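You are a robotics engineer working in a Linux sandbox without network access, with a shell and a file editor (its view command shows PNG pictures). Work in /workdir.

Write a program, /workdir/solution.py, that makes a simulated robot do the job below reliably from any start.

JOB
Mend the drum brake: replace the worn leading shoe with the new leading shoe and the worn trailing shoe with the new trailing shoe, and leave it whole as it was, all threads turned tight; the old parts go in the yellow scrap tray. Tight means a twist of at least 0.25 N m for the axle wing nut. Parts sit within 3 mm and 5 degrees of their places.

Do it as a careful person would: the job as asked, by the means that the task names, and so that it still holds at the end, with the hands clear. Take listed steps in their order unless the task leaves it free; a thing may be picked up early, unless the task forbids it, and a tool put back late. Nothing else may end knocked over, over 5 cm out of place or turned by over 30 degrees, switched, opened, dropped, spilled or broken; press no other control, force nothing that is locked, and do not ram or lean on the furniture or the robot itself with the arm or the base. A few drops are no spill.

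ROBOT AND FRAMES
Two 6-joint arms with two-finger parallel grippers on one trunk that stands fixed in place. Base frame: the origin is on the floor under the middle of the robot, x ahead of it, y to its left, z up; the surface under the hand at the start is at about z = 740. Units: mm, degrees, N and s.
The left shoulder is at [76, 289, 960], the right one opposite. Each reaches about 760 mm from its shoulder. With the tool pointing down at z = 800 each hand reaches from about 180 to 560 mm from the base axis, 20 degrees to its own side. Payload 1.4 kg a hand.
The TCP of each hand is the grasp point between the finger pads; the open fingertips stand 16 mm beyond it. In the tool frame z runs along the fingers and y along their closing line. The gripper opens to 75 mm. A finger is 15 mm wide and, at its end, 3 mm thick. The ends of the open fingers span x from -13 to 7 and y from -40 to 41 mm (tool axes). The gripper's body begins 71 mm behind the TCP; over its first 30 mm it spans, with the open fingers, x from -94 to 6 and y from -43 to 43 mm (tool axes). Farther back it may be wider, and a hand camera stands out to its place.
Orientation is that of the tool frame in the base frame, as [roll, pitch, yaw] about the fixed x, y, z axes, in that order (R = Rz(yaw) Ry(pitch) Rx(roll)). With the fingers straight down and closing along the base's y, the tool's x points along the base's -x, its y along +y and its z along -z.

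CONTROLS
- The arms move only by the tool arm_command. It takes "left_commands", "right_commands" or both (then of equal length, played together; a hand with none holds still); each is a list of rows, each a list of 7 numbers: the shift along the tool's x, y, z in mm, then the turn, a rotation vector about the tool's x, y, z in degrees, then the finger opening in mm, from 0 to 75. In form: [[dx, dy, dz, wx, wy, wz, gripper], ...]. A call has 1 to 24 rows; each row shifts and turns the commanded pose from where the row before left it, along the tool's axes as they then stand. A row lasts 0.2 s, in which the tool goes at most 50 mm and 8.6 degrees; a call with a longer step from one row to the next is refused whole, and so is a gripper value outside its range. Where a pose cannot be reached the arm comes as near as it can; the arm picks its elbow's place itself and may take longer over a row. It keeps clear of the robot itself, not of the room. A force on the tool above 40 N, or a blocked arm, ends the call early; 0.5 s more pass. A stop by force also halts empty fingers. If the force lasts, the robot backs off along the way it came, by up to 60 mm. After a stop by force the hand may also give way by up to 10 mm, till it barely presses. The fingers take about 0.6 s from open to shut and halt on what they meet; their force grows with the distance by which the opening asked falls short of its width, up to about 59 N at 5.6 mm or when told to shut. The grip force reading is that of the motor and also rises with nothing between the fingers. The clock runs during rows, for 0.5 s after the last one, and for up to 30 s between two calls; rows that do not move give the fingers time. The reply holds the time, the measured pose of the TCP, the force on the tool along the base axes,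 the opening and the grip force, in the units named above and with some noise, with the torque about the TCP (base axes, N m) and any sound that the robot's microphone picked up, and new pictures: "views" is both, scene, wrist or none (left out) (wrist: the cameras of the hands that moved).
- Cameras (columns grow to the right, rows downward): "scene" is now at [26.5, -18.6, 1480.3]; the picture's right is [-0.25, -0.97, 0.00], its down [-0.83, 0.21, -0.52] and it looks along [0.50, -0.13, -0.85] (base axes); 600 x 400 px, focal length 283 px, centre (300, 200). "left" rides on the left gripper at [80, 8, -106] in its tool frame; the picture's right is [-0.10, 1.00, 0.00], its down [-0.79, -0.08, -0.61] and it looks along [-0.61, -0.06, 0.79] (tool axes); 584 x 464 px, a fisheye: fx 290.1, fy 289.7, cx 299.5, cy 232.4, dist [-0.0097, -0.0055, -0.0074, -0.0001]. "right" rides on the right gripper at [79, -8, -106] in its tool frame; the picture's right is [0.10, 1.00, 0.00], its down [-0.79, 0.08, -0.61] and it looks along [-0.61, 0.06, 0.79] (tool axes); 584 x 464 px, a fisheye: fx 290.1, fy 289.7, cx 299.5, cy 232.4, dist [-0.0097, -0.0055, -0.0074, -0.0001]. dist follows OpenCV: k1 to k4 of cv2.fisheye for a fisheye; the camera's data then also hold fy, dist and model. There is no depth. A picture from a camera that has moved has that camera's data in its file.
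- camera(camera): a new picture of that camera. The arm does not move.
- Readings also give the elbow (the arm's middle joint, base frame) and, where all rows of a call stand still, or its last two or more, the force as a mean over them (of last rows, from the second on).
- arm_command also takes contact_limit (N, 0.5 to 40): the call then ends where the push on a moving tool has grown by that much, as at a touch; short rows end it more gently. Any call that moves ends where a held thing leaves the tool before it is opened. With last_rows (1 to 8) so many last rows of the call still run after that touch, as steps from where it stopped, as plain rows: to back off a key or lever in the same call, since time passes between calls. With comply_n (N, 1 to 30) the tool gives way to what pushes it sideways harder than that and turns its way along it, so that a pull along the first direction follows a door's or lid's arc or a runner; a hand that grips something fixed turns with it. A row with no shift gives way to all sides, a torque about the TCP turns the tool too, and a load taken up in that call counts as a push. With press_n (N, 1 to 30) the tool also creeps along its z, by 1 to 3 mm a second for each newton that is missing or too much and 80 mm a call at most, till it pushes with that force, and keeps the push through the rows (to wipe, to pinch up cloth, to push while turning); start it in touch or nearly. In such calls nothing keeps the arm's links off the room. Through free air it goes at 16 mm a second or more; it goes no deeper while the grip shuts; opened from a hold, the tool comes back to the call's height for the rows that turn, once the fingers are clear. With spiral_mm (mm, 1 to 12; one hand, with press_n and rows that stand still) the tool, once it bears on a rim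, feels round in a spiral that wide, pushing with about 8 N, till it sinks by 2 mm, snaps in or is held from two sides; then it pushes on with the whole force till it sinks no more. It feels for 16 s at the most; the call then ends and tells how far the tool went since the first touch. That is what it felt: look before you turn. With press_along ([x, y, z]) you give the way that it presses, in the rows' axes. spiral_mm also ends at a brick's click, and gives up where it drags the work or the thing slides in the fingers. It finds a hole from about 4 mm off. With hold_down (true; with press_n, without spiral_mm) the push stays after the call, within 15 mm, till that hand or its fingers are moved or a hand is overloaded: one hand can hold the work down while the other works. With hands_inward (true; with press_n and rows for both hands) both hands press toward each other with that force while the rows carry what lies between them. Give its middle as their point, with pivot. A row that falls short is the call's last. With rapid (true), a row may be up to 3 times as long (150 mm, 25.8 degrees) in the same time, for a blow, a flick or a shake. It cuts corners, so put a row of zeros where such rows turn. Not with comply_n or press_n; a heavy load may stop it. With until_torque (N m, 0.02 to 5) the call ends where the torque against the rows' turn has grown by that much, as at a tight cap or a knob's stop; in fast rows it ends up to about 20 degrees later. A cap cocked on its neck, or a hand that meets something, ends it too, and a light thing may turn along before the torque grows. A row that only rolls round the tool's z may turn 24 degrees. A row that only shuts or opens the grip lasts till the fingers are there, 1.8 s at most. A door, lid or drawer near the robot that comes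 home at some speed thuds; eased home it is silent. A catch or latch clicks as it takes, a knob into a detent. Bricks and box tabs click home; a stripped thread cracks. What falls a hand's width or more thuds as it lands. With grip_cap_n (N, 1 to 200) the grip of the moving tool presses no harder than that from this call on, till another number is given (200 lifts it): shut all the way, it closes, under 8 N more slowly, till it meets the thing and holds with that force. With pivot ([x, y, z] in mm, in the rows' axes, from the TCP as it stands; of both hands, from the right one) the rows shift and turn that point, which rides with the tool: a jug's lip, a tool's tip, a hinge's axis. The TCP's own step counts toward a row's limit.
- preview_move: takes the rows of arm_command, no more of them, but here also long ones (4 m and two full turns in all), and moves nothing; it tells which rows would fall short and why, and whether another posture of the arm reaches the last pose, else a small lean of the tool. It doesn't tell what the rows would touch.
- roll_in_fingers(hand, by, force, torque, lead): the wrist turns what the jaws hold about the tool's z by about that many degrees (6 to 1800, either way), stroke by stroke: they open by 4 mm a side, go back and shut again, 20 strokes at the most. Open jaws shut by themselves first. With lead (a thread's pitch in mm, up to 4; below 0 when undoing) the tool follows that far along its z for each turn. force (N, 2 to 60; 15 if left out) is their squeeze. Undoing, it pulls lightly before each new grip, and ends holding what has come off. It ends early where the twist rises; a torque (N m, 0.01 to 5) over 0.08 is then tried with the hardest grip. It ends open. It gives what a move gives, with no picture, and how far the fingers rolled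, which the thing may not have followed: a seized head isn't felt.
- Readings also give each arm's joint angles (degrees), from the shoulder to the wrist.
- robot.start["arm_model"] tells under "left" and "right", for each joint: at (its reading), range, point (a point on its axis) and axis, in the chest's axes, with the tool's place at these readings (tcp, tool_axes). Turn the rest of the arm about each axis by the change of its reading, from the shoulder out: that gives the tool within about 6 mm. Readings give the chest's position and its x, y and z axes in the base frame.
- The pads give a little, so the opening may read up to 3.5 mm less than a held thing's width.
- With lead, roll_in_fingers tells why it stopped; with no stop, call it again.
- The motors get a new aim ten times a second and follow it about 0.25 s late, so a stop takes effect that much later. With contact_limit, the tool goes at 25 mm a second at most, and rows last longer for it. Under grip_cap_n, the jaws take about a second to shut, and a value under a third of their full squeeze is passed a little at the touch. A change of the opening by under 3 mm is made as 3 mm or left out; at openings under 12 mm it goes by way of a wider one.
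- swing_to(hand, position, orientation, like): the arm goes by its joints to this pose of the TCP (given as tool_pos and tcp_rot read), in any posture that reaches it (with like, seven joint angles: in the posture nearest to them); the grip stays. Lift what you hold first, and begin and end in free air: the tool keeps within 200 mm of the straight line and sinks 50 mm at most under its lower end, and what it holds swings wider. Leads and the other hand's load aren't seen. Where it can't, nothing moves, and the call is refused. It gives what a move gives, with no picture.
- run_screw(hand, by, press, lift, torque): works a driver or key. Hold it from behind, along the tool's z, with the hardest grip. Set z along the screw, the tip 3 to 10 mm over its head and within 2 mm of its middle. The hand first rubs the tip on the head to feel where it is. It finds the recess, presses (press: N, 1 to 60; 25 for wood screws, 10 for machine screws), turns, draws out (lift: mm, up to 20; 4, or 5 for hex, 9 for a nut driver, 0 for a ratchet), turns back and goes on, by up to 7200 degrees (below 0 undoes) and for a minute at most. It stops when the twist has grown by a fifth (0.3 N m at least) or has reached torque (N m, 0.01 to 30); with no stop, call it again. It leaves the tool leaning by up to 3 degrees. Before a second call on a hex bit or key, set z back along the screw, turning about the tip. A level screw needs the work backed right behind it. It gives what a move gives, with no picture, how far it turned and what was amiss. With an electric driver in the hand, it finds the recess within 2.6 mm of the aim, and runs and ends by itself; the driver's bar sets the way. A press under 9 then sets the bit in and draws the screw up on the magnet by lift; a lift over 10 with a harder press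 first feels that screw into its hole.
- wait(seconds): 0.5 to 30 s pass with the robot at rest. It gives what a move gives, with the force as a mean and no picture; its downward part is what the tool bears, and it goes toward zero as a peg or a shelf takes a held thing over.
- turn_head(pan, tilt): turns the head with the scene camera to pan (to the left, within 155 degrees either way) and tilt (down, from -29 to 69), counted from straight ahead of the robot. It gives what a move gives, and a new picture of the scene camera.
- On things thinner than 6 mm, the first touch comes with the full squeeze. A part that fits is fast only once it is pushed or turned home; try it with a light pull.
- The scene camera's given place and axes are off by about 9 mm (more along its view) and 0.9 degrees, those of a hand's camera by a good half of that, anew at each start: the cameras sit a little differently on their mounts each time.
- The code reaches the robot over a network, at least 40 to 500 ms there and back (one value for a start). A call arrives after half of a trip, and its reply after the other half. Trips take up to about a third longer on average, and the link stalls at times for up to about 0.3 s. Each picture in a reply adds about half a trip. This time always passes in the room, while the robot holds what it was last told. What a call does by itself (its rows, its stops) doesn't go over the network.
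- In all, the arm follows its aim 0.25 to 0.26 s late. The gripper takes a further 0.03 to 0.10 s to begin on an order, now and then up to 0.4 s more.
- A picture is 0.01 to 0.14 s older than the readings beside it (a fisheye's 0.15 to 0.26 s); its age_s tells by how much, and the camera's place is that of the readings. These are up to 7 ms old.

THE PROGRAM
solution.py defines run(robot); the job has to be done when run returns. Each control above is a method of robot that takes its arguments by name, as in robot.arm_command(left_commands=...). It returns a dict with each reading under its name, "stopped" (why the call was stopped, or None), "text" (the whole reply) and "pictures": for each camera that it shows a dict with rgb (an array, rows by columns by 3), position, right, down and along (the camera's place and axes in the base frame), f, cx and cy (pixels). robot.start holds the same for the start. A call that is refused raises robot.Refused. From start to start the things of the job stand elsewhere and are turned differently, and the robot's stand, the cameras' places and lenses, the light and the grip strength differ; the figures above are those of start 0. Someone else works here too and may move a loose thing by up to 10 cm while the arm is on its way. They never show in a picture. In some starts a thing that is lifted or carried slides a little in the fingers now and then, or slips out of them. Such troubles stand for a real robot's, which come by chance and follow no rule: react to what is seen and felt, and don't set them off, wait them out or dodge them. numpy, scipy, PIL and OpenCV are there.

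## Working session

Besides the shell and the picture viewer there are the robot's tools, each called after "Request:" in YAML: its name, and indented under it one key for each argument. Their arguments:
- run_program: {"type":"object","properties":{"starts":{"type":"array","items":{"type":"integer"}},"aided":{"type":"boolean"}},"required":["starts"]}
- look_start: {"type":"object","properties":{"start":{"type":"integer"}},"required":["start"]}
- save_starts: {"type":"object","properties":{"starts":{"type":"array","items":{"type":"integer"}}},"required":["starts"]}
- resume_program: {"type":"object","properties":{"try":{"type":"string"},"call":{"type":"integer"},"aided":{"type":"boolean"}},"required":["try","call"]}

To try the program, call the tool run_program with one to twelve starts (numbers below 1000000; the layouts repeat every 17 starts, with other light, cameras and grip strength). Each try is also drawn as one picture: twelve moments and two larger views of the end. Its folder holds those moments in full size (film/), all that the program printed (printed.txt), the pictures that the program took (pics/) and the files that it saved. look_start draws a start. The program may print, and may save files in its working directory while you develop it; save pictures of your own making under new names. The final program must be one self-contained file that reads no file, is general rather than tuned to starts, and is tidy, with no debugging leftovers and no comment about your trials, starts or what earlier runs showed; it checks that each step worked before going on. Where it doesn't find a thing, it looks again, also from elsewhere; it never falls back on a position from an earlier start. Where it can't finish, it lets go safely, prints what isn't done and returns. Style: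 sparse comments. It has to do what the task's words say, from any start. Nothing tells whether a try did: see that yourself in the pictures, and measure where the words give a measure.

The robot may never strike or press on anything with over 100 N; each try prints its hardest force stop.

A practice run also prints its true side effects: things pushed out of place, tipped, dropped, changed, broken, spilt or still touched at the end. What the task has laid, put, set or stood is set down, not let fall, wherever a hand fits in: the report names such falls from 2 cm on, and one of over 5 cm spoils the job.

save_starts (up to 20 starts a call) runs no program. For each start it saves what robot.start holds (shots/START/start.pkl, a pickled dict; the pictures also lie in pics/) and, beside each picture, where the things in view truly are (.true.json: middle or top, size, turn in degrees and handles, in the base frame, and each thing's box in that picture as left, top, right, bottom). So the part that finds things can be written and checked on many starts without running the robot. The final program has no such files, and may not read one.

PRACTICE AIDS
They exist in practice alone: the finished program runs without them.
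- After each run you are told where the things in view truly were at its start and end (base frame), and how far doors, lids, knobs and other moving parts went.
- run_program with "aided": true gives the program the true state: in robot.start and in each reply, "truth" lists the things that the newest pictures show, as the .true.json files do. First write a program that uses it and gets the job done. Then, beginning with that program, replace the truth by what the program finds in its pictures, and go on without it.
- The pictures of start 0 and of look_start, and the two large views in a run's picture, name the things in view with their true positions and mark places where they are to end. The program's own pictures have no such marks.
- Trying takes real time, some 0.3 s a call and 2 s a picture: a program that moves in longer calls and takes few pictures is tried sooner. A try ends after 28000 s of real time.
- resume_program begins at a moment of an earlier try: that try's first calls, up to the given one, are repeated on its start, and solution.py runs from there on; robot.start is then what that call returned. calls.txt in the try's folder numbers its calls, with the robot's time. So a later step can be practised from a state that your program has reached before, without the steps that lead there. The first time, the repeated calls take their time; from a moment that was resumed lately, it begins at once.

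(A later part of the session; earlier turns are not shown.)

View /tmp/o.png

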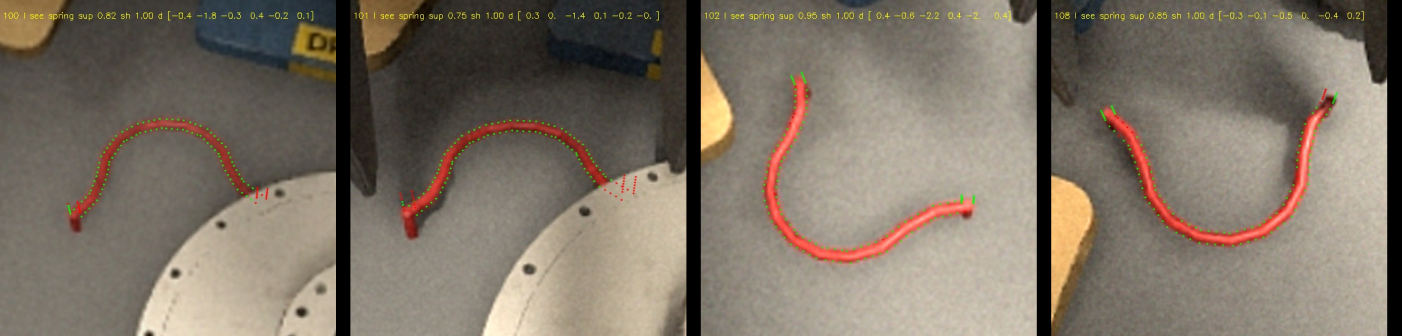

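```bash
cd /workdir && wc -l src/* && cat dev/build.sh && cat dev/ed.py && cat src/p4_robot*
```

```text
  179 src/p0_geom.py
  157 src/p1_shape.py
  135 src/p2_models.py
  225 src/p3_vision.py
  271 src/p4_robot.py
  712 src/p5_task.py
 1679 total
#!/bin/bash
# build.sh [experiment file]
cd /workdir; cat src/p[0-9]*.py > solution.py
if [ -n "$1" ]; then cat dev/debug.py "$1" >> solution.py; fi
python3 -c "import ast;ast.parse(open('/workdir/solution.py').read())"
def sub(path, old, new, n=1):
    s=open(path).read()
    assert s.count(old)==n, (path, old, s.count(old))
    open(path,'w').write(s.replace(old,new))
def cut(path, a, b, new):
    s=open(path).read()
    i=s.index(a); j=s.index(b,i)
    open(path,'w').write(s[:i]+new+s[j:])
G,S,M,V,R,T=['/workdir/src/'+f for f in ('p0_geom.py','p1_shape.py','p2_models.py','p3_vision.py','p4_robot.py','p5_task.py')]
D='/workdir/dev/debug.py'
# ---------------------------------------------------------------- what is known of arms and things

class Belief:
    """Kalman filter over the arms' errors and the places of the things on the table."""

    def __init__(self):
        self.x, self.P = np.zeros(0), np.zeros((0, 0))

    def add(self, sigma):
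        index = len(self.x) + np.arange(len(sigma))
        self.x = np.r_[self.x, np.zeros(len(sigma))]
        self.P = np.pad(self.P, (0, len(sigma)))
        self.loosen(index, sigma)
        return index

    def loosen(self, index, sigma):
        self.P[index, index] += np.square(sigma)

    def slope(self, predict, index):
        M, J = predict(), np.zeros((6, len(self.x)))
        for i in index:
            self.x[i] += 0.01
            J[:, i] = between(M, predict()) / 0.01
            self.x[i] -= 0.01
        return J

    def update(self, predict, J, fit):
        S = J @ self.P @ J.T
        gain = self.P @ J.T @ np.linalg.inv(S)
        for _ in range(4):
            self.x += gain @ between(predict(), fit.pose)
        self.P -= gain @ (S - np.linalg.inv(np.linalg.inv(S) + fit.info)) @ gain.T


class Thing:
    """Lies on the table, or sits in a host, where it belongs within some play of its home."""

    rests = (np.eye(4),)  # the ways it can lie, the better ones first
    right = 1  # how many of them will do
    period = 360  # the turn after which it looks the same
    twin = None  # a pose in which it looks nearly the same
    play = ()  # across, in height, in tilt and in turn
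    holds = ()  # the pinches that can move it
    topple = 30  # the most tilt from which it falls back into its right rest
    weight, squeeze = 0.0, 200
    slide = 6  # how far from the intended grasp it may be held

    def __init__(self, belief, name, shape, radius, height=0.0, **traits):
        self.belief, self.name, self.shape, self.radius = belief, name, shape, radius
        vars(self).update(traits)
        self.home = self.seat = pose([0, 0, height])
        self.index = belief.add(np.zeros(6))
        self.origin = self.host = self.spot = None
        self.stray, self.tried = False, []

    def put(self, T, across, height=0.5, tilt=0.2, turn=3.0):
        self.origin, self.host = T, None
        self.belief.x[self.index] = 0
        self.belief.P[self.index] = self.belief.P[:, self.index] = 0
        self.belief.loosen(self.index, [across, across, height, tilt, tilt, turn])

    @property
    def pose(self):
        return self.host.pose @ self.seat if self.host else nudged(self.origin, self.belief.x[self.index])

    @property
    def middle(self):
        return self.shape.middle(self.pose)

    @property
    def misfit(self):
        """How far it sits from its home, in units of its play."""
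        return max(norm(off) / play for off, play in zip(np.split(between(self.home, self.seat), [2, 3, 5]), self.play))

    @property
    def seated(self):
        return bool(self.host) and self.misfit < 1


class Hand:
    def __init__(self, robot, side, belief):
        self.robot, self.side, self.belief = robot, side, belief
        self.sign = 1 if side == 'left' else -1
        self.base = np.array([60, 300 * self.sign, 0]) + robot.start['chest position']
        self.index = belief.add([0.8, 1.3, 1.5, 2.5, 2, 2.5, 3, 3, 3, 0.5, 0.5, 0.5])
        self.reading = None
        self.note(robot.start)
        self.grip = self.opening = 75
        self.aim, self.trim = self.angles, np.zeros(6)
        self.load, self.held, self.in_hand = 0.0, None, None
        self.picture = Picture(robot.start['pictures'][side])
        self.mount = inv(self.reading) @ self.picture.place

    def note(self, reply):
        R = Rotation.from_euler('xyz', reply[self.side + '_tcp_rot'], degrees=True).as_matrix()
        T = pose(reply[self.side + '_tool_pos'], R)
        if self.reading is not None:
            way = between(self.reading, T)
            far = norm(way[:3]) + 2 * norm(way[3:])
            self.belief.loosen(self.index[6:], np.sqrt(0.1 + far / 100) * np.array([1, 1, 1, 0.2, 0.2, 0.2]))
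        self.reading = T
        self.angles = arm_angles(self.base, T)[0]
        self.width = reply[self.side + '_gripper_width']
        self.twist = reply[self.side + '_moment'][2]
        return reply

    def true_pose(self, angles):
        e = self.belief.x[self.index]
        return shifted(arm_pose(self.base, angles + e[:6]), e[6:9]) @ pose(R=rot(*e[9:]))

    @property
    def pose(self):
        return self.true_pose(self.angles) @ inv(arm_pose(self.base, self.angles)) @ self.reading

    def reading_for(self, T):
        guess = T
        for _ in range(4):
            angles = arm_angles(self.base, guess)[0]
            guess = T @ inv(self.true_pose(angles)) @ arm_pose(self.base, angles)
        return guess

    def slack(self, T):
        return arm_slack(self.base, self.reading_for(T))

    def eased(self, T, margin=5):
        """T, leant toward the shoulder just enough to be within reach."""
        axis = np.r_[polar(1, bearing(T[:3, 3] - self.base) - 90), 0]
        for tilt in range(45):
            leant = turned(T, rot(*axis * tilt), T[:3, 3])
            if self.slack(leant) >= margin:
                return leant
        return T

    def angles_for(self, T):
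        return arm_angles(self.base, self.reading_for(T))[0]

    def viewpoint(self, point, distance):
        """A pose from which the camera sees a point clear of the fingers."""
        ray = apply(self.mount, [0, *polar(distance, 110)])
        views = [tool(point, bearing(point - self.base), lean) @ pose(-ray) for lean in range(6, 40, 2)]
        return max(views, key=lambda T: min(self.slack(T), 5))

    def drive(self, aims, **options):
        """Command joint angles in turn; tells whether a stop on torque came first."""
        poses = [arm_pose(self.base, self.aim)]
        for q in aims:
            poses += stages(poses[-1], arm_pose(self.base, q), *((140, 25) if options.get('rapid') else (45, 8.2)))
        rows = [[*map(float, between(A, B)), float(self.grip)] for A, B in zip(poses, poses[1:])]
        self.aim = aims[-1]
        for i in range(0, len(rows), 24):
            reply = self.note(self.robot.arm_command(**{self.side + '_commands': rows[i:i + 24]}, **options))
            why = reply['stopped']
            if why or any('out of reach' in key for key in reply):
                self.aim, self.trim = self.angles, np.zeros(6)
                if why and not ('until_torque' in options and 'torque' in why):
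                    raise Mishap(why)
                return bool(why)
        return False

    def follow(self, path, step=30.0, turn=7.5, push=(0, 0, 0), **options):
        """Go through true poses in straight legs, aiming ahead by what friction, load and push take."""
        poses = [self.pose]
        for goal in path:
            poses += stages(poses[-1], goal, step, turn)
        qs = np.array([self.angles] + [self.angles_for(T) for T in poses[1:]])
        force = np.add(push, [0, 0, self.load])
        aims = [q + self.trim + arm_yield(self.base, q, force, np.zeros(3)) for q in qs[1:]]
        lead = np.clip(25 * np.diff(qs, axis=0), -0.7 * DRAG, 0.7 * DRAG)
        quiver = aims[-1] + np.outer([1, -1, 0], [0.02, 0, 0, 0, 0, 0])
        return self.drive([*(aims + lead), *quiver], **options)

    def go(self, *path, within=None, leeway=20, **options):
        self.follow(path, **options)
        for _ in range(6 if within else 0):
            if norm(between(self.pose, path[-1]) * [1, 1, 0.5, 0.5, 0.5, 0.5]) < within:
                break
            trim = self.trim + 0.35 * (self.angles_for(path[-1]) - self.angles)
            shift = between(arm_pose(self.base, self.angles), arm_pose(self.base, self.angles + trim))[:3]
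            self.trim = trim / max(1, abs(trim).max() / 3, norm(shift) / 12)
            self.follow(path[-1:], **options)
        if norm(between(self.pose, path[-1])[:3]) > leeway:
            self.trim = np.zeros(6)
            raise Blocked('the %s hand is held up' % self.side)

    def travel(self, goal):
        """Rise above everything on the table, and cross to a goal or to the place over it."""
        level, here = TABLE + 139 + (0.55 * self.held.radius if self.held else 0), self.pose
        top, over = (raised(T, max(0, level - apply(T, hand_points(0))[:, 2].min())) for T in (here, goal))
        ends = self.eased(top), self.eased(over)
        line = stages(*ends, 40, 7.5)
        joints = np.linspace(*map(self.angles_for, ends), len(line) + 1)[1:]
        way = stages(here, top, 30, 7.5) + [pose(T[:3, 3], self.true_pose(q)[:3, :3]) for T, q in zip(line, joints)]
        self.aim, self.trim = self.aim - self.trim, np.zeros(6)
        self.go(*[self.eased(T) for T in way], step=45, leeway=40)
        drift = self.angles + arm_yield(self.base, self.angles, [0, 0, self.load], np.zeros(3)) - self.aim
        self.aim = self.aim + drift - 0.8 * np.clip(drift, -DRAG, DRAG)

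    def withdraw(self):
        self.travel(tool([320, 335 * self.sign, 1010], 0, 10))

    def set_grip(self, opening, force=None):
        self.grip = opening
        self.drive([self.aim], **({} if force is None else {'grip_cap_n': force}))
        return self.width

    def snap(self, pause=0.5):
        self.note(self.robot.wait(seconds=pause))
        return Picture(self.robot.camera(camera=self.side)['pictures'][self.side])

    def calibrate(self, pics):
        """Find how the camera sits on its mount from the outline of the open fingers."""
        shape, prior = finger_shape(self.width), inv(self.mount)
        shape.solids = []
        P, _, _, n = pics[0].edges(shape, prior)
        axis = np.arange(-13, 13.1, 1.3)
        shifts = np.stack(np.meshgrid(axis, axis, axis), -1).reshape(-1, 1, 3)
        uv = pics[0].project(apply(prior, P + shifts))
        score = 0
        for pic in pics:
            light = cv2.GaussianBlur(pic.channels[..., 0], (0, 0), 1.2)
            score = score + np.clip(pic.sample(light, uv - n) - pic.sample(light, uv + n), -2, 8).sum(1)
        fit = Fit(pics, shape, prior @ pose(shifts[score.argmax(), 0]), prior, np.diag([16, 16, 16, 0.05, 0.05, 0.05]),
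                  reaches=(3, 3, 2, 2))
        self.mount = inv(fit.pose)
        return fit.support

    @property
    def camera(self):
        return self.pose @ self.mount

    def blockers(self, *things):
        """What may hide things from the camera: the fingers, what they hold, and the things given."""
        others = [(finger_shape(self.width), inv(self.mount))]
        others += [(self.held.shape, inv(self.mount) @ self.in_hand)] if self.held else []
        return others + [(thing.shape, inv(self.camera) @ thing.pose) for thing in things]

    def locate(self, thing, pic, hiding=()):
        """Fit a resting thing near its expected place, and learn from it."""
        def predict():
            return inv(self.camera) @ thing.pose

        prior, J = predict(), self.belief.slope(predict, np.r_[self.index, thing.index])
        spread = J @ self.belief.P @ J.T
        radius = np.clip(2 * np.sqrt(np.trace(spread[:3, :3])) * pic.f[0] / norm(prior[:3, 3]), 8, 60)
        count = min(int(np.sqrt(spread[5, 5]) / 2), 4)
        tries = variants(prior, range(-4 * count, 4 * count + 1, 4), (0.94, 0.97, 1, 1.03, 1.06) if radius > 20 else (1,))
        fit = best_fit(pic, thing.shape, prior, spread, self.blockers(*hiding), radius, tries)
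        if fit.support < 0.75:
            freer = best_fit(pic, thing.shape, prior, spread + np.diag([36, 36, 36, 0, 0, 0]), self.blockers(*hiding), radius + 8, tries)
            if freer.support > max(fit.support + 0.06, SURE):
                self.belief.loosen(self.index[6:9], [6, 6, 6])
                fit = freer
        note(fit)
        if fit.support > SURE:
            self.belief.update(predict, J, fit)
        return fit.support > SURE

    def inspect(self, pic, others=()):
        """Fit the held thing; tells whether it is still there."""
        eye, shape, others = inv(self.mount), self.held.shape, self.blockers()[:1] + list(others)
        prior = eye @ self.in_hand
        fit = best_fit(pic, shape, prior, np.diag([4, 4, 4, 25, 25, 25]), others, 10, [prior])
        if fit.support < 0.65:
            swung = [eye @ turned(self.in_hand, rot(y=a), [0, 0, 10]) for a in range(-40, 41, 4)]
            slid = best_fit(pic, shape, prior, np.diag([64, 64, 64, 400, 400, 400]), others, 24, swung)
            fit = slid if slid.support > max(fit.support + 0.1, 0.55) else fit
        if fit.support > 0.45:
            self.in_hand = self.mount @ fit.pose
        return fit.support > 0.45
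```

```bash
cd /workdir && sed -n 1,420p src/p5_task*
```

```text
# ---------------------------------------------------------------- the job

TIGHT = 0.45  # N m


class Job:
    def __init__(self, robot):
        self.robot, self.belief = robot, Belief()
        self.left, self.right = self.hands = [Hand(robot, side, self.belief) for side in ('left', 'right')]
        self.near = self.active = self.left
        self.blocked, self.doubts = None, []

        thing = partial(Thing, self.belief)

        def shoe(side, new):
            name = '%s %s shoe' % ('new' if new else 'worn', 'trailing' if side > 0 else 'leading')
            flat = pose([0, -26 * side, 8.8])
            rests = [flat, pose([0, 0, -1], rot(x=90 * side)), pose([0, 0, 51.8], rot(x=-90 * side)), flat @ pose(R=rot(y=180))]
            holds = []
            for rim in (pose([*polar(47.9, a * side), 0], rot(z=(a - 90) * side)) for a in (90, 65, 115, 42, 138)):
                for face in (0, 180):
                    holds += pinches(rim @ pose(R=rot(y=face)) @ pose([0, 0, 10]), 7.3, range(-50, 51, 5))
                holds += pinches(rim @ pose(R=rot(x=90)), 17.3, range(0, 360, 10))
            return thing(name, shoe_shape(side, new), 48, SHOE_Z, play=(1.3, 1.5, 2.5, 1.3), weight=0.8,
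                         rests=rests, right=1 if new else 4, holds=holds, twin=pose(R=rot(z=4 * side) @ rot(y=180)))

        around = range(0, 360, 5)
        self.brake = thing('brake', None, 105)
        self.tray = thing('tray', tray_shape(), 125, period=180)
        self.board = thing('board', board_shape(), 210, period=90)
        self.nut = thing('nut', nut_shape(), 28, NUT_Z + THREAD, play=(2.5, 4, 9, 180), weight=0.4, slide=4,
                         twin=pose([0, 0, 13.8], rot(x=180)),
                         rests=[pose(), *[pose([10, 0, 9.6], rot(y=-90) @ rot(z=90 + a)) for a in (0, -16, 16)],
                                pose([10, 0, 15.8], rot(y=-125) @ rot(z=90)), pose([0, 0, 24.3], rot(x=180))],
                         holds=pinches(pose([0, 0, 18], rot(z=90)), 46.5, around) + pinches(pose([0, 0, 7]), 17.7, around, 3)
                         + pinches(pose([0, 0, 7], rot(x=90)), 13, (-20, 0, 20, 160, 180, 200), 3))
        self.nut.seat = pose([0, 0, NUT_Z])
        self.drum = thing('drum', drum_shape(), 64, DRUM_Z, play=(2, 1.8, 2.5, 180), weight=4.7, period=20,
                          holds=[hold for a in (0, 60, 120) for hold in pinches(pose([0, 0, 52], rot(z=a)), 53.5, range(-30, 41, 10))])
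        self.spring = thing('spring', spring_shape(), 38, SPRING_Z, play=(1.8, 1.8, 4.5, 4), squeeze=30, slide=3.5,
                            rests=[pose([0, 0, 6.6], rot(y=13)), pose([0, 0, 1.7], rot(x=180))], topple=70, twin=pose(R=rot(x=180)),
                            holds=pinches(pose([HOLE[0], 0, -4]), 63.8, around) + pinches(pose(), 45, around, 4)
                            + [hold for a in (-45, 0, 45) for hold in pinches(pose([*polar(21.5, a), 0], rot(z=a + 90)), 3, range(0, 360, 20), 4)])
        self.worn, self.new = ({side: shoe(side, new) for side in (-1, 1)} for new in (False, True))
        self.shoes = [*self.worn.values(), *self.new.values()]
        self.parts = [self.drum, self.spring, self.nut, *self.shoes]
        for part in (self.nut, self.drum, self.spring, *self.worn.values()):
            part.host = self.brake
        self.dress()

    def steps(self):
        steps = [('find the things', self.survey), ('take off the nut', self.remove_nut),
                 ('take off the drum', self.remove_drum), ('take out the spring', self.remove_spring)]
        for side in (-1, 1):
            steps += [('scrap the ' + self.worn[side].name, partial(self.scrap_shoe, side)),
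                      ('fit the ' + self.new[side].name, partial(self.fit_shoe, side))]
        return steps + [('refit the spring', self.fit_spring), ('refit the drum', self.fit_drum),
                        ('put on the nut', self.fit_nut), ('tighten the nut', self.tighten),
                        ('take the hands away', self.clear)]

    def attempt(self, step):
        why = None
        for _ in range(20):
            try:
                if why:
                    self.recover(self.active)
                return step()
            except Mishap as mishap:
                why = mishap
                note('MISHAP', why)
        raise Trouble(why)

    def recover(self, hand):
        """Empty the hand, look for a part that it has lost, and see that nothing in the brake has shifted."""
        part, picture = hand.held, hand.snap(1.5)
        on_axle = part not in self.shoes and 6 < hand.width < 11.5
        if part and hand.width > 2 and not on_axle:
            hand.inspect(picture)
            self.park(hand)
        elif part:
            part.put(hand.pose @ hand.in_hand, 30)
            hand.held, hand.load = None, 0.0
            hand.set_grip(hand.opening)
            if norm((part.pose - self.brake.pose)[:2, 3]) < 40:
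                hand.travel(hand.viewpoint(apply(self.brake.pose, part.home[:3, 3]), 220))
                self.settle(hand, part)
            else:
                self.find(hand, part)
        else:
            hand.set_grip(hand.opening)
        for part in self.parts:
            if part.host and not self.on_brake(self.drum):
                hand.travel(hand.viewpoint(part.middle, 200))
                self.settle(hand, part)

    def let_go(self):
        """Set down whatever is still held, and take the hands away."""
        hand = self.active
        for _ in range(3):
            with suppress(Trouble, Mishap, self.robot.Refused):
                if hand.held:
                    self.park(hand)
        with suppress(Mishap, self.robot.Refused):
            hand.held, hand.load = None, 0.0
            hand.set_grip(hand.opening)
            self.clear()

    def clear(self):
        for hand in self.hands:
            if hand.pose[2, 3] < 975 or hand.sign * hand.pose[1, 3] < 305:
                hand.withdraw()

    # ------------------------------------------------------------ looking

    def dress(self):
        """Give the brake the looks of what is mounted on it."""
        parts = [self.drum] if self.drum.host else [part for part in (self.spring, *self.shoes) if part.host]
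        self.brake.shape = Shape(base_shape() if self.drum.host else plate_shape(),
                                 *[part.shape.moved(part.seat) for part in parts])

    def axle(self, hand):
        shape = Shape()
        shape.cylinder((0, 0), 4, 50, AXLE_TOP)
        return [(shape, inv(hand.camera) @ self.brake.pose)]

    def on_brake(self, part):
        return norm((part.middle - self.brake.pose[:3, 3])[:2]) < 75 + part.radius / 2

    def litter(self):
        return [part for part in self.parts if part.stray and self.on_brake(part)]

    def check_hold(self, hand):
        hand.picture = hand.snap()
        if hand.held and not hand.inspect(hand.picture, self.axle(hand)):
            raise Mishap('the %s is not seen in the fingers' % hand.held.name)

    def look(self, hand, thing):
        """Take a picture and learn from it; tells whether the thing is about where it was expected."""
        self.check_hold(hand)
        hiding = self.litter() + [self.nut] * bool(self.nut.host)
        if thing in self.litter():
            hand.locate(self.brake, hand.picture, hiding)
            return hand.locate(thing, hand.picture, [self.brake])
        return hand.locate(thing.host or thing, hand.picture, hiding)

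    def measure(self, hand, part, sigma, turns=(0,)):
        """A part's pose in the brake, from the last picture, or None."""
        M = inv(hand.camera) @ self.brake.pose
        prior, others = M @ part.seat, hand.blockers(*self.litter()) + self.axle(hand)
        fit = best_fit(hand.picture, part.shape, prior, np.diag(np.square(sigma)), others, 8, variants(prior, turns))
        return inv(M) @ fit.pose if fit.support > 0.5 else None

    def settle(self, hand, part):
        """See how a part has come to rest in the brake, or else where it has gone."""
        part.host, part.seat, part.stray = self.brake, part.home, False
        self.dress()
        self.look(hand, self.brake)
        turns = range(-90, 90, 6) if part is self.nut else range(-12, 13, 3)
        seat = self.measure(hand, part, [2, 2, 4, 5, 5, max(turns)], turns)
        note('seat', seat)
        part.seat = part.home if seat is None else seat
        if seat is None or part.misfit > (3 if len(part.tried) < 2 else 1):
            part.put(part.pose, 30)
        self.dress()
        if not part.host:
            self.find(hand, part)

    def grounded(self, hand, part, T):
        """A pose moved along the line of sight onto what lies under it; None where it cannot be."""
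        sight = hand.camera[:3, 3] - part.shape.middle(T)
        tries = [shifted(T, d * sight) for d in np.linspace(-0.12, 0.12, 49)]
        free = [P for P in tries if self.gap(part, apply(P, part.shape.points)) > -0.7]
        return T if len(free) == len(tries) else next(iter(free), None)

    def seek(self, hand, thing, areas, guesses=()):
        """Take a picture; the poses at which it may show a thing, and not one of its likes."""
        fresh = thing.origin is None
        half, step = (60, 12) if thing is self.brake else (thing.period / 2, 20)
        turns = np.arange(step / 2 - half, half, step) + (yaw_of(thing.pose) if thing not in self.parts else 0)
        hand.picture = hand.snap()
        found = search(hand.picture, hand.camera, thing, areas, turns, thing.rests[:1 if fresh else None], hand.blockers(),
                       thing in self.parts and not fresh, guesses)
        if thing not in self.parts:
            return found
        likes = [shoe.middle for shoe in self.shoes if thing in self.shoes and shoe is not thing and (shoe.host or shoe.origin is not None)]
        found = [self.grounded(hand, thing, T) for T in found if not fresh or tilt_of(T) < 30]
        return [T for T in found if T is not None and all(norm(thing.shape.middle(T) - other) > 24 for other in likes)]

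    def confirm(self, hand, thing, T):
        """Check a find, that of a part from close by, and learn from it."""
        if thing not in self.parts:
            thing.put(pose([*T[:2, 3], TABLE], rot(z=yaw_of(T))), 10)
            return hand.locate(thing, hand.picture)
        middle = thing.shape.middle(T)
        views = [hand.viewpoint(middle, 150 + 1.5 * thing.radius + more) for more in (0, 30, 60, 90)]
        for view in [view for view in views if self.fits(hand, thing, raised(view, -12))][:1]:
            hand.travel(view)
            hand.go(view, step=15)
            for T in self.seek(hand, thing, [(np.r_[middle[:2], thing.shape.bottom(T)], 15)], [T])[:1]:
                thing.put(T, 10, 1.5, 4, 4)
                hand.belief.loosen(hand.index[6:9], [3, 3, 5])
                thing.stray = True
                return hand.locate(thing, hand.picture)
        return False

    def find(self, hand, thing, around=None):
        """Search for a thing from one viewpoint after another."""
        thing = thing.host or thing
        last = thing.pose if around is None else around
        centre, axle = np.r_[thing.shape.middle(last)[:2], TABLE], self.brake.pose[:3, 3]
        hand.grip = hand.grip if hand.held else 75
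        for shift in ((0, 0), (-80, 0), (0, 100), (0, -100), (80, 0), (-80, 150), (-80, -150)):
            point = centre + [*shift, 0]
            view = hand.viewpoint(point + [0, 0, 40 * (thing is self.brake)], 290)
            if hand.slack(view) < 0 or norm((point - hand.base)[:2]) < 230 or point[1] < min(centre[1], self.right.base[1]):
                continue
            hand.travel(view)
            levels = (45, 100) if around is None and thing in self.parts and norm(point - axle) < 140 else ()
            found = self.seek(hand, thing, [(point, 150)] + [(axle + [0, 0, z], 50) for z in levels])
            if any(self.confirm(hand, thing, T) for T in found[:2]):
                return
        thing.put(last, 30)
        if not (thing in self.worn.values() and self.in_tray(thing)):
            raise Trouble('the %s was not found' % thing.name)
        self.doubts.append('the %s was left over the tray but is not seen in it' % thing.name)

    def survey(self):
        self.clear()
        missing = [(self.brake, range(-75, 76, 15)), (self.tray, range(-90, 90, 10)), (self.board, range(-40, 50, 10))]
        for pan, tilt in ((0, 60), (20, 55), (-20, 55)):
            pic = Picture(self.robot.turn_head(pan=pan, tilt=tilt)['pictures']['scene'])
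            for thing, turns in missing:
                for T in search(pic, pic.place, thing, [(np.array([480, 0, TABLE]), 480)], turns, thing.rests)[:1]:
                    thing.put(pose([*T[:2, 3], TABLE], rot(z=yaw_of(T))), 10, turn=2)
            missing = [(thing, turns) for thing, turns in missing if thing.origin is None]
            if not missing:
                break
        else:
            raise Trouble('the %s was not found' % missing[0][0].name)
        self.near = min(self.hands, key=lambda hand: norm(self.brake.pose[:3, 3] - hand.base))
        for hand, thing in ((self.right, self.tray), (self.left, self.board)):
            pictures = [self.use(hand).picture]
            for target in (self.brake, thing):
                hand.travel(hand.viewpoint(apply(target.pose, [0, 0, 40]) - [60 * (target is self.board), 0, 0], 300))
                pictures.append(hand.snap())
                hand.calibrate(pictures)
                if not hand.locate(target, pictures[-1]) and target is not self.board:
                    self.find(hand, target)
        for side, shoe in self.new.items():
            self.find(self.left, shoe, shifted(self.board.pose, [-90, -30 - 26 * side, 0]))
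            shoe.spot = shoe.pose @ pose([0, 10 * side, 0]) @ inv(shoe.rests[0])
        for part in (self.drum, self.spring, self.nut):
            self.allot(self.near, part)

    def tray_spot(self, side):
        flip = 180 * (abs(self.azimuth(self.right, self.tray)) > 110)
        return self.tray.pose @ pose([0, 0, 4], rot(z=flip)) @ pose([0, 40 * side, 0])

    def room(self, hand, part, places):
        """How much space is left for a part, and for the hand at it, at these places on the table."""
        reach = norm(places - hand.base[:2])
        way = (places - hand.base[:2]) / reach[:, None]
        gaps = [reach - 230, 490 - reach, places[:, 0] - 30 * way[:, 0] - DECK[0, 0], places[:, 0] - 138 * way[:, 0] - DECK[1, 0]]
        if self.blocked is not None:
            gaps.append(norm(places - self.blocked[:2]) - 40)
        for thing, half in ((self.brake, (75, 80)), (self.tray, (80, 100)), (self.board, (150, 150))):
            local = apply(inv(thing.pose), np.c_[places, np.full(len(places), TABLE)])[:, :2]
            gaps.append(norm(np.maximum(abs(local) - half, 0)) - part.radius - 10)
        for other in self.parts:
            if other is not part and (other.spot is not None or not other.host):
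                at = other.spot[:2, 3] if other.host else other.middle[:2]
                for back in (0, 60, 120) if other is self.drum else (0,):
                    gaps.append(norm(places - way * back - at) - other.radius - part.radius - 10)
        return np.min(gaps, 0)

    def free_spots(self, hand, part):
        """Empty places on the table that face away from the shoulder, the best first."""
        grid = np.array(list(product(np.arange(205 + part.radius, 460, 10), hand.sign * np.arange(-130, 301, 10))))
        room, turn = self.room(hand, part, grid), -self.azimuth(hand, self.brake) * (part is self.drum)
        order = np.argsort(norm(grid - self.brake.pose[:2, 3]) / 100 - np.minimum(room, 25) + 15 * (hand.sign * grid[:, 1] < -60))
        return (pose([*grid[i], TABLE], rot(z=turn + bearing(grid[i] - hand.base[:2]))) for i in order if room[i] > 0)

    def allot(self, hand, part):
        """Give a part a new spot if it has none, or if something has come to lie there."""
        if part.spot is None or part not in self.shoes and self.room(hand, part, part.spot[None, :2, 3]) < -10:
            part.spot = next(self.free_spots(hand, part), None)
        if part.spot is None:
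            raise Trouble('there is no room for the ' + part.name)

    # ------------------------------------------------------------ handling

    def use(self, hand):
        if hand is not self.active:
            self.clear()
        self.active = hand
        return hand

    def azimuth(self, hand, thing):
        """The yaw, in a thing's own frame, at which the hand faces it."""
        return wrap(bearing(thing.pose[:3, 3] - hand.base) - yaw_of(thing.pose))

    def choose(self, hand, grasp, *places):
        """The least leaning form of a grasp with which the hand reaches all these poses of a part."""
        for lean in range(20, 46, 2):
            if min(hand.slack(T @ grasp(lean)) for T in places) > 7:
                return grasp(lean)
        raise Trouble('a place is out of reach')

    def gap(self, part, P):
        """How near some points come to the table and to the things other than a part."""
        things = [self.brake, self.tray, self.board] + [other for other in self.parts if not other.host and other.origin is not None]
        return min(P[:, 2].min() - TABLE, *(thing.shape.distance(apply(inv(thing.pose), P)) for thing in things if thing is not part))

    def fits(self, hand, part, T, opening=None, margin=0):
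        """Whether the open hand can take a pose at a part, at most brushing what lies under the fingers."""
        P = apply(raised(T, 3 + margin), hand_points(opening or hand.grip))
        return P[:, 2].min() > TABLE + margin and arm_slack(hand.base, T) > -9 and hand.slack(T) > 3 and self.gap(part, P) > margin

    def promising(self, hand, part, grasp, opening, margin):
        """Whether a grasp fits, and is not like one that has failed; the first gets a second chance."""
        T = part.pose @ grasp
        untried = all(norm(between(T, old) * [1, 1, 1, 0.4, 0.4, 0.4]) > 8 for old in part.tried[1:])
        return untried and self.fits(hand, part, T, opening, margin)

    def approach(self, hand, thing, goal, height):
        """Come down to some height over a goal that moves with a thing, watching that thing."""
        def descend(up):
            hand.go(*[hand.eased(T) for T in stages(hand.pose, raised(goal(), up), 20, 7.5)], within=2)

        if hand.slack(goal()) < 0:
            raise Trouble('the %s is out of reach' % thing.name)
        hand.travel(goal())
        if tilt_of(goal()) < 146 and thing in self.parts:
            descend(75)
        for count in range(4):
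            if not self.look(hand, thing):
                self.find(hand, thing)
                raise Mishap('the %s was not where it had been' % thing.name)
            if count and norm(between(hand.pose, raised(goal(), height))[:3]) < 5:
                return
            descend(height)

    def pick(self, hand, part, grasp, opening, width, lift):
        if not part.host and not self.promising(hand, part, grasp, opening, 3 * part.stray):
            self.rearrange(hand, part)
        self.take(hand, part, grasp, opening, width, lift)

    def take(self, hand, part, grasp, opening, width, lift):
        hand.grip = hand.opening = opening
        part.tried.append(part.pose @ grasp)
        self.approach(hand, part, lambda: part.pose @ grasp, 22)
        goal = part.pose @ grasp
        hand.go(shifted(goal, 9 * unit([0, 0, 1] - goal[2, 1] * goal[:3, 1])), within=1, step=4)
        hand.go(goal, step=1.5)
        if abs(hand.set_grip(0, part.squeeze) - width) > 2.5:
            hand.set_grip(opening)
            self.find(hand, part)
            raise Mishap('the grip on the %s is wrong' % part.name)
        self.lift(hand, part, lift)

    def check_grasp(self, hand, grasp):
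        part, tip = hand.held, pose([0, 0, 12])
        slide = between(grasp @ tip, inv(hand.in_hand) @ tip)
        note('slide', slide)
        if norm(slide[:3]) > part.slide or norm(slide[3:]) > 12:
            raise Mishap('the %s has slid in the fingers' % part.name)

    def lift(self, hand, part, height):
        hand.held, hand.in_hand, hand.load = part, inv(hand.pose) @ part.pose, part.weight
        part.put(part.pose, 10)
        part.stray = False
        self.dress()
        hand.go(raised(hand.pose, height), step=2 + height / 30)
        self.check_hold(hand)
        part.tried.clear()

    def release(self, hand, opening, away=(0, 0, 25)):
        hand.held, hand.load = None, 0.0
        hand.go(hand.pose)
        hand.set_grip(opening)
        hand.go(hand.eased(shifted(hand.pose, away)), step=4)

    def lay(self, hand, place):
        """Set the held part down, and see how it lies."""
        part = hand.held
        tilt = min(tilt_of(place @ inv(rest)) for rest in part.rests)
        hand.go(*[hand.eased(T, 2) for T in stages(hand.pose, raised(place @ inv(hand.in_hand), 20), 20, 7.5)], within=3)
        hand.inspect(hand.snap())
        hand.go(raised(place @ inv(hand.in_hand), -4), step=2, leeway=26)
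        part.put(place, 4, 1, 2, 4)
        self.release(hand, hand.opening, *[-45 * hand.pose[:3, 2]] * int(tilt > 12))
        if tilt > 12 or not self.look(hand, part):
            self.find(hand, part)

    def placings(self, hand, part, grip, spot, T):
        """The turns about a spot at which a grip, a grasp with its opening, can hold a part in some attitude."""
        grasp, opening = grip
        if apply(spot @ T @ grasp, hand_points(opening))[:, 2].min() > spot[2, 3] - 3:
            for turn in sorted(range(-180, 180, 15), key=lambda a: abs(wrap(a, 180 if part is self.nut else 360))):
                place = spot @ pose(R=rot(z=turn)) @ T
                if self.fits(hand, part, place @ grasp, opening):
                    yield place

    def ways_down(self, hand, part, grips, spots, most):
        """Grips and places from which the part falls into a right rest, the most level first."""
        for spot, tilt, rest, grip in product(spots, range(0, most + 1, 4), part.rests[:part.right], grips):
            T = pose(R=rot(*tilt * unit(np.cross((rest @ grip[0])[:3, 2], [0, 0, -1])))) @ rest
            if tilt:
                T = shifted(T, [*-part.shape.middle(T)[:2], 22 * (tilt > 45) - part.shape.bottom(T)])
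            yield from ((grip, place) for place in self.placings(hand, part, grip, spot, T))

    def grips_on(self, part, place):
        """The pinches on a part that lies at a place, as deep as the surface under it lets them go."""
        grips = []
        for grasp, width in part.holds:
            T, opening = place @ grasp, min(width + 13, 75)
            up = max(0, part.shape.bottom(place) - 2 - apply(T, hand_points(opening))[:, 2].min())
            if up < 7 and abs(T[2, 1]) < 0.6:
                grips.append(((inv(place) @ raised(T, up), opening), width))
        return sorted(grips, key=lambda grip: (place @ grip[0][0])[2, 2])
```

```bash
cd /workdir && sed -n 420,720p src/p5_task*
```

```text
        return sorted(grips, key=lambda grip: (place @ grip[0][0])[2, 2])

    def plan(self, hand, part, grips, margin=0):
        """Grips and places that leave the part lying right, or else so that a second move can, or else anyhow."""
        self.allot(hand, part)
        spots = [part.spot, *islice(self.free_spots(hand, part), 0, 60, 8)]
        yield from self.ways_down(hand, part, grips, spots, part.topple - margin)
        others = []
        for rest in part.rests[part.right:]:
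            onward = [grip for grip, _ in self.grips_on(part, rest)
                      if next(self.ways_down(hand, part, [grip], spots, part.topple - 4), None)]
            stops = []
            for spot, grip in product(spots[1:] + spots[:1], grips):
                for place in self.placings(hand, part, grip, spot, rest):
                    stops.append((grip, place))
                    if any(self.fits(hand, part, raised(place @ grasp, -1), opening + 4) for grasp, opening in onward):
                        yield grip, place
            others += random.sample(stops, len(stops))
        yield from others

    def park(self, hand):
        part = hand.held
        try:
            for (grasp, _), place in self.plan(hand, part, [(inv(hand.in_hand), hand.opening)]):
                note('place', round(tilt_of(place)), part.shape.middle(place), round(180 - tilt_of(place @ grasp)), round(heading(place @ grasp)))
                hand.travel(place @ grasp)
                return self.lay(hand, place)
            raise Blocked('the %s cannot be laid down' % part.name)
        except Blocked:
            self.blocked, part.spot = part.spot[:3, 3], None
            raise

    def rearrange(self, hand, part):
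        """Take a stray part however it can be reached, so that it is laid down anew."""
        grips = self.grips_on(part, part.pose)
        for margin in (6, 3, 0, -1.5):
            good = [grip for grip, _ in grips if self.promising(hand, part, *grip, margin)]
            for chosen, _ in self.plan(hand, part, good, 4) if good else ():
                note('stray', len(good), margin, round(tilt_of(part.pose)), round(180 - tilt_of(part.pose @ chosen[0])), round(heading(part.pose @ chosen[0])), chosen[1], 'to', round(tilt_of(_)))
                self.take(hand, part, *chosen, next(width for grip, width in grips if grip is chosen), 28)
                raise Mishap('the %s did not lie right' % part.name)
        raise Trouble('the %s cannot be picked up' % part.name)

    def put_aside(self, hand, part):
        if hand.held:
            self.park(hand)
        if part.stray and self.room(hand, part, part.middle[None, :2]) < -15:
            self.rearrange(hand, part)

    def insert(self, hand, grasp, home, point, entry, sink, push):
        """Feel the held part into its home; at a point of it, it meets its mate some way above that."""
        def aim(height, offset=(0, 0)):
            return self.brake.pose @ shifted(home, [*offset, height]) @ inv(hand.in_hand)

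        def sunk():
            T = inv(self.brake.pose @ home) @ hand.pose @ hand.in_hand
            note('height', apply(T, point) - point, tilt_of(T))
            return apply(T, point)[2] - point[2] < entry - sink and tilt_of(T) < 12

        down = (0, 0, -push)
        self.check_grasp(hand, grasp)
        self.approach(hand, self.brake, lambda: aim(0), entry + 14)
        self.check_grasp(hand, grasp)
        hand.go(aim(entry + 4), within=1, step=3)
        self.look(hand, self.brake)
        hand.go(aim(entry + 2.5), within=0.8, step=3)
        hand.go(aim(entry - 1.5), step=0.7)
        hand.go(aim(entry - 1.5), push=down)
        for k in np.arange(105).reshape(5, -1):
            if sunk():
                break
            hand.go(*[aim(entry - 1.5, offset) for offset in polar(1.5 + k / 16, 52 * k)], push=down)
        if sunk():
            hand.go(aim(0), step=2.5)
            hand.load = 0.0
            hand.go(aim(0), push=down)
            self.look(hand, self.brake)
        if not sunk():
            hand.load = hand.held.weight
            raise Mishap('the %s does not go in' % hand.held.name)

    def leave(self, hand, opening):
        """Let go of the held part in the brake, and see that it is seated."""
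        part = hand.held
        self.release(hand, opening)
        self.settle(hand, part)
        if not part.seated:
            raise Mishap('the %s is not seated' % part.name)

    # ------------------------------------------------------------ the nut

    def nut_grasp(self, yaw, lean):
        return pinch([0, 0, 5], yaw, lean, 4.6)

    def read_nut(self, hand):
        """Measure the turn and the height of the nut on its axle."""
        if not self.look(hand, self.brake):
            raise Mishap('the brake has moved')
        T = self.measure(hand, self.nut, [0.4, 0.4, 2, 1, 1, 90], range(-90, 90, 6))
        if T is None:
            raise Mishap('the nut is not seen')
        self.nut.seat = pose([0, 0, T[2, 3]], rot(z=yaw_of(T)))

    def face_nut(self, hand):
        """Bring the open fingers down round the nut; returns the lean that the strokes need."""
        centre = self.brake.pose @ pose([0, 0, NUT_Z + THREAD], rot(z=self.azimuth(hand, self.brake)))
        grasp = self.choose(hand, partial(self.nut_grasp, 0), *[centre @ pose(R=rot(z=a)) for a in (-50, 50)])
        hand.grip = hand.opening = 70
        self.approach(hand, self.brake, lambda: pose(self.nut.pose[:3, 3], centre[:3, :3]) @ grasp, 25)
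        self.read_nut(hand)
        return 180 - tilt_of(grasp)

    def arc(self, hand, lean, end):
        """Poses of the hand round the nut, from its present heading to another."""
        yaws = np.linspace(heading(hand.pose), end, 2 + int(abs(heading(hand.pose) - end) / 14))[1:]
        return [hand.eased(pose(self.nut.pose[:3, 3]) @ self.nut_grasp(yaw, lean), 3) for yaw in yaws]

    def grip_nut(self, hand, lean, least):
        """Take the nut by its hub or by the tips of its wings, at the first heading from the least on."""
        wing = yaw_of(self.nut.pose)
        start = least + (wing - least) % 90
        by_hub = abs(wrap(start - wing, 180)) < 45
        hand.go(*self.arc(hand, lean, start), step=4, turn=16, within=2.2, rapid=True)
        if abs(hand.set_grip(0, 200) - (17.7 if by_hub else 46.5)) > 3:
            raise Mishap('the grip on the nut is wrong')
        return by_hub

    def turn_nut(self, hand, lean, end, **options):
        before = heading(hand.pose)
        stopped = hand.follow(self.arc(hand, lean, end), **options)
        turn = heading(hand.pose) - before
        self.nut.seat = self.nut.seat @ pose([0, 0, turn * PITCH / 360], rot(z=turn))
        note('turn', round(before), round(turn), hand.width, hand.twist, stopped, self.nut.seat[2, 3])
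        return stopped

    def unscrew(self, hand):
        lean, middle = self.face_nut(hand), bearing(self.brake.pose[:3, 3] - hand.base)
        for count in range(45):
            by_hub = self.grip_nut(hand, lean, middle - 55)
            self.turn_nut(hand, lean, middle + 46)
            if by_hub and self.nut.seat[2, 3] > NUT_Z + THREAD - 0.7:
                low = hand.pose
                hand.go(hand.eased(raised(low, 12), 2), step=2)
                rise = (hand.pose - low)[2, 3]
                note('pull', rise)
                if rise > 4:
                    self.nut.seat, hand.opening = raised(self.nut.seat, rise), 45
                    return self.lift(hand, self.nut, 12)
                hand.go(low, step=3)
            hand.set_grip(70)
            if count < 2 or count % 3 == 1:
                self.read_nut(hand)
        raise Trouble('the nut does not come off')

    def remove_nut(self):
        hand = self.use(self.near)
        if self.nut.host:
            self.unscrew(hand)
        self.put_aside(hand, self.nut)

    def fit_nut(self):
        hand, nut = self.use(self.near), self.nut
        if nut.seated:
            return
        yaw = 180 * (abs(self.azimuth(hand, nut)) > 90)
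        nut.home = pose([0, 0, NUT_Z + THREAD], rot(z=self.azimuth(hand, self.brake) + 30 - yaw))
        grasp = self.choose(hand, partial(self.nut_grasp, yaw), self.brake.pose @ raised(nut.home, 25))
        self.pick(hand, nut, grasp, 45, 17.7, 20)
        self.insert(hand, grasp, nut.home @ pose([*polar(0.8, yaw), 0]), [0, 0, 0], 9.3, 3.5, 2.5)
        self.leave(hand, 70)

    def wring(self, hand, lean, limit, twist):
        """Turn on in small steps; tells whether the twist was reached with the grip intact."""
        width = hand.width
        for _ in range(20):
            if heading(hand.pose) < limit:
                break
            self.turn_nut(hand, lean, heading(hand.pose) - 6, turn=2)
            if hand.width < width - 2:
                break
            if hand.twist > twist:
                return True
        return False

    def tighten(self):
        """Under load the hub slips until the edges of the fingers meet the wings, so no stroke is short."""
        hand, idle = self.use(self.near), [0.1]
        lean, middle = self.face_nut(hand), bearing(self.brake.pose[:3, 3] - hand.base)
        for count in range(45):
            self.grip_nut(hand, lean, middle - 20)
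            met = self.turn_nut(hand, lean, min(middle - 46, heading(hand.pose) - 50), turn=5, until_torque=0.2)
            idle.append(hand.twist)
            tight = met and self.wring(hand, lean, middle - 68, np.median(idle) + TIGHT)
            hand.set_grip(70)
            if met or count % 3 == 2 or self.nut.seat[2, 3] < NUT_Z + 1.2:
                self.read_nut(hand)
            if tight and self.nut.seat[2, 3] < NUT_Z + 2:
                return
            if tight:
                raise Trouble('the nut is stuck above its seat')
        raise Trouble('the nut does not come tight')

    # ------------------------------------------------------------ the drum

    def pick_drum(self, hand):
        yaw = self.azimuth(hand, self.brake)
        grasp = self.choose(hand, lambda lean: pinch([0, 0, 43], yaw, lean, 4.6), self.brake.pose @ raised(self.drum.home, 85))
        self.pick(hand, self.drum, grasp, 75, 53.5, 85 if self.drum.host else 20)
        return grasp

    def remove_drum(self):
        hand = self.use(self.near)
        if self.drum.host:
            self.pick_drum(hand)
        self.put_aside(hand, self.drum)

    def fit_drum(self):
        if not self.drum.seated:
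            self.remove_drum()
            self.fit_spring()
            hand = self.use(self.near)
            self.insert(hand, self.pick_drum(hand), self.drum.home, [0, 0, 11], 68, 4, 3)
            self.leave(hand, 75)

    # ------------------------------------------------------------ the spring

    def remove_spring(self):
        hand = self.use(self.near)
        if self.spring.host:
            grasp = self.choose(hand, lambda lean: pinch([0, 0, -4.2], 0, lean, 1), raised(self.spring.pose, 25))
            self.pick(hand, self.spring, grasp, 56, 45, 22)
        self.put_aside(hand, self.spring)

    def fit_spring(self):
        for side in self.new:
            self.fit_shoe(side)
        hand, spring = self.use(self.near), self.spring
        if spring.seated:
            return
        if spring.host:
            self.remove_spring()
        grasp = self.choose(hand, lambda lean: pinch([HOLE[0], 0, -2.8], 0, lean, 4), self.brake.pose @ raised(spring.home, 25))
        self.pick(hand, spring, grasp, 75, 63.8, 20)
        self.insert(hand, grasp, shifted(spring.home, [-1.6, 0, 0]), [HOLE[0], 0, 0], 9.4, 2.4, 1.5)
        self.leave(hand, 69)

    # ------------------------------------------------------------ the shoes

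    def pick_shoe(self, hand, shoe, side):
        yaw = 0.7 * self.azimuth(hand, self.brake)
        grasp = self.choose(hand, lambda lean: pinch([*polar(47.9, yaw + 90 * side), 1.5], yaw, lean, 5.5),
                            self.brake.pose @ raised(shoe.home, 28))
        self.pick(hand, shoe, grasp, 21, 7.3, 28)
        return grasp

    def in_tray(self, shoe):
        return not shoe.host and (abs(apply(inv(self.tray.pose), shoe.middle)[:2]) < (55, 75)).all()

    def scrap_shoe(self, side):
        hand, shoe = self.use(self.right), self.worn[side]

        def place():
            return self.tray_spot(side) @ shoe.rests[0]

        shoe.spot = self.tray_spot(side)
        if not self.in_tray(shoe):
            self.check_grasp(hand, self.pick_shoe(hand, shoe, side))
            self.approach(hand, self.tray, lambda: place() @ inv(hand.in_hand), 70)
            self.lay(hand, place())
        if not self.in_tray(shoe):
            raise Mishap('the %s is not in the tray' % shoe.name)

    def fit_shoe(self, side):
        shoe, eye = self.new[side], np.r_[EYE * [1, side], 0]
        if not shoe.seated:
            self.remove_spring()
            hand = self.use(self.left)
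            self.insert(hand, self.pick_shoe(hand, shoe, side), turned(shoe.home, rot(z=-2 * side), eye), eye, 19, 3.5, 2.5)
            hand.go(self.brake.pose @ turned(shoe.home, rot(z=1.5 * side), eye) @ inv(hand.in_hand), turn=0.6)
            self.leave(hand, 21)


def run(robot):
    job = Job(robot)
    steps = job.steps()
    for i, (_, step) in enumerate(steps):
        try:
            job.attempt(step)
        except (Trouble, robot.Refused) as why:
            job.let_go()
            print('Stopped: %s. Not done: %s.' % (why, '; '.join(name for name, _ in steps[i:])))
            return
    print('; '.join(['Both shoes are changed, and the nut is tight', *job.doubts]) + '.')
```

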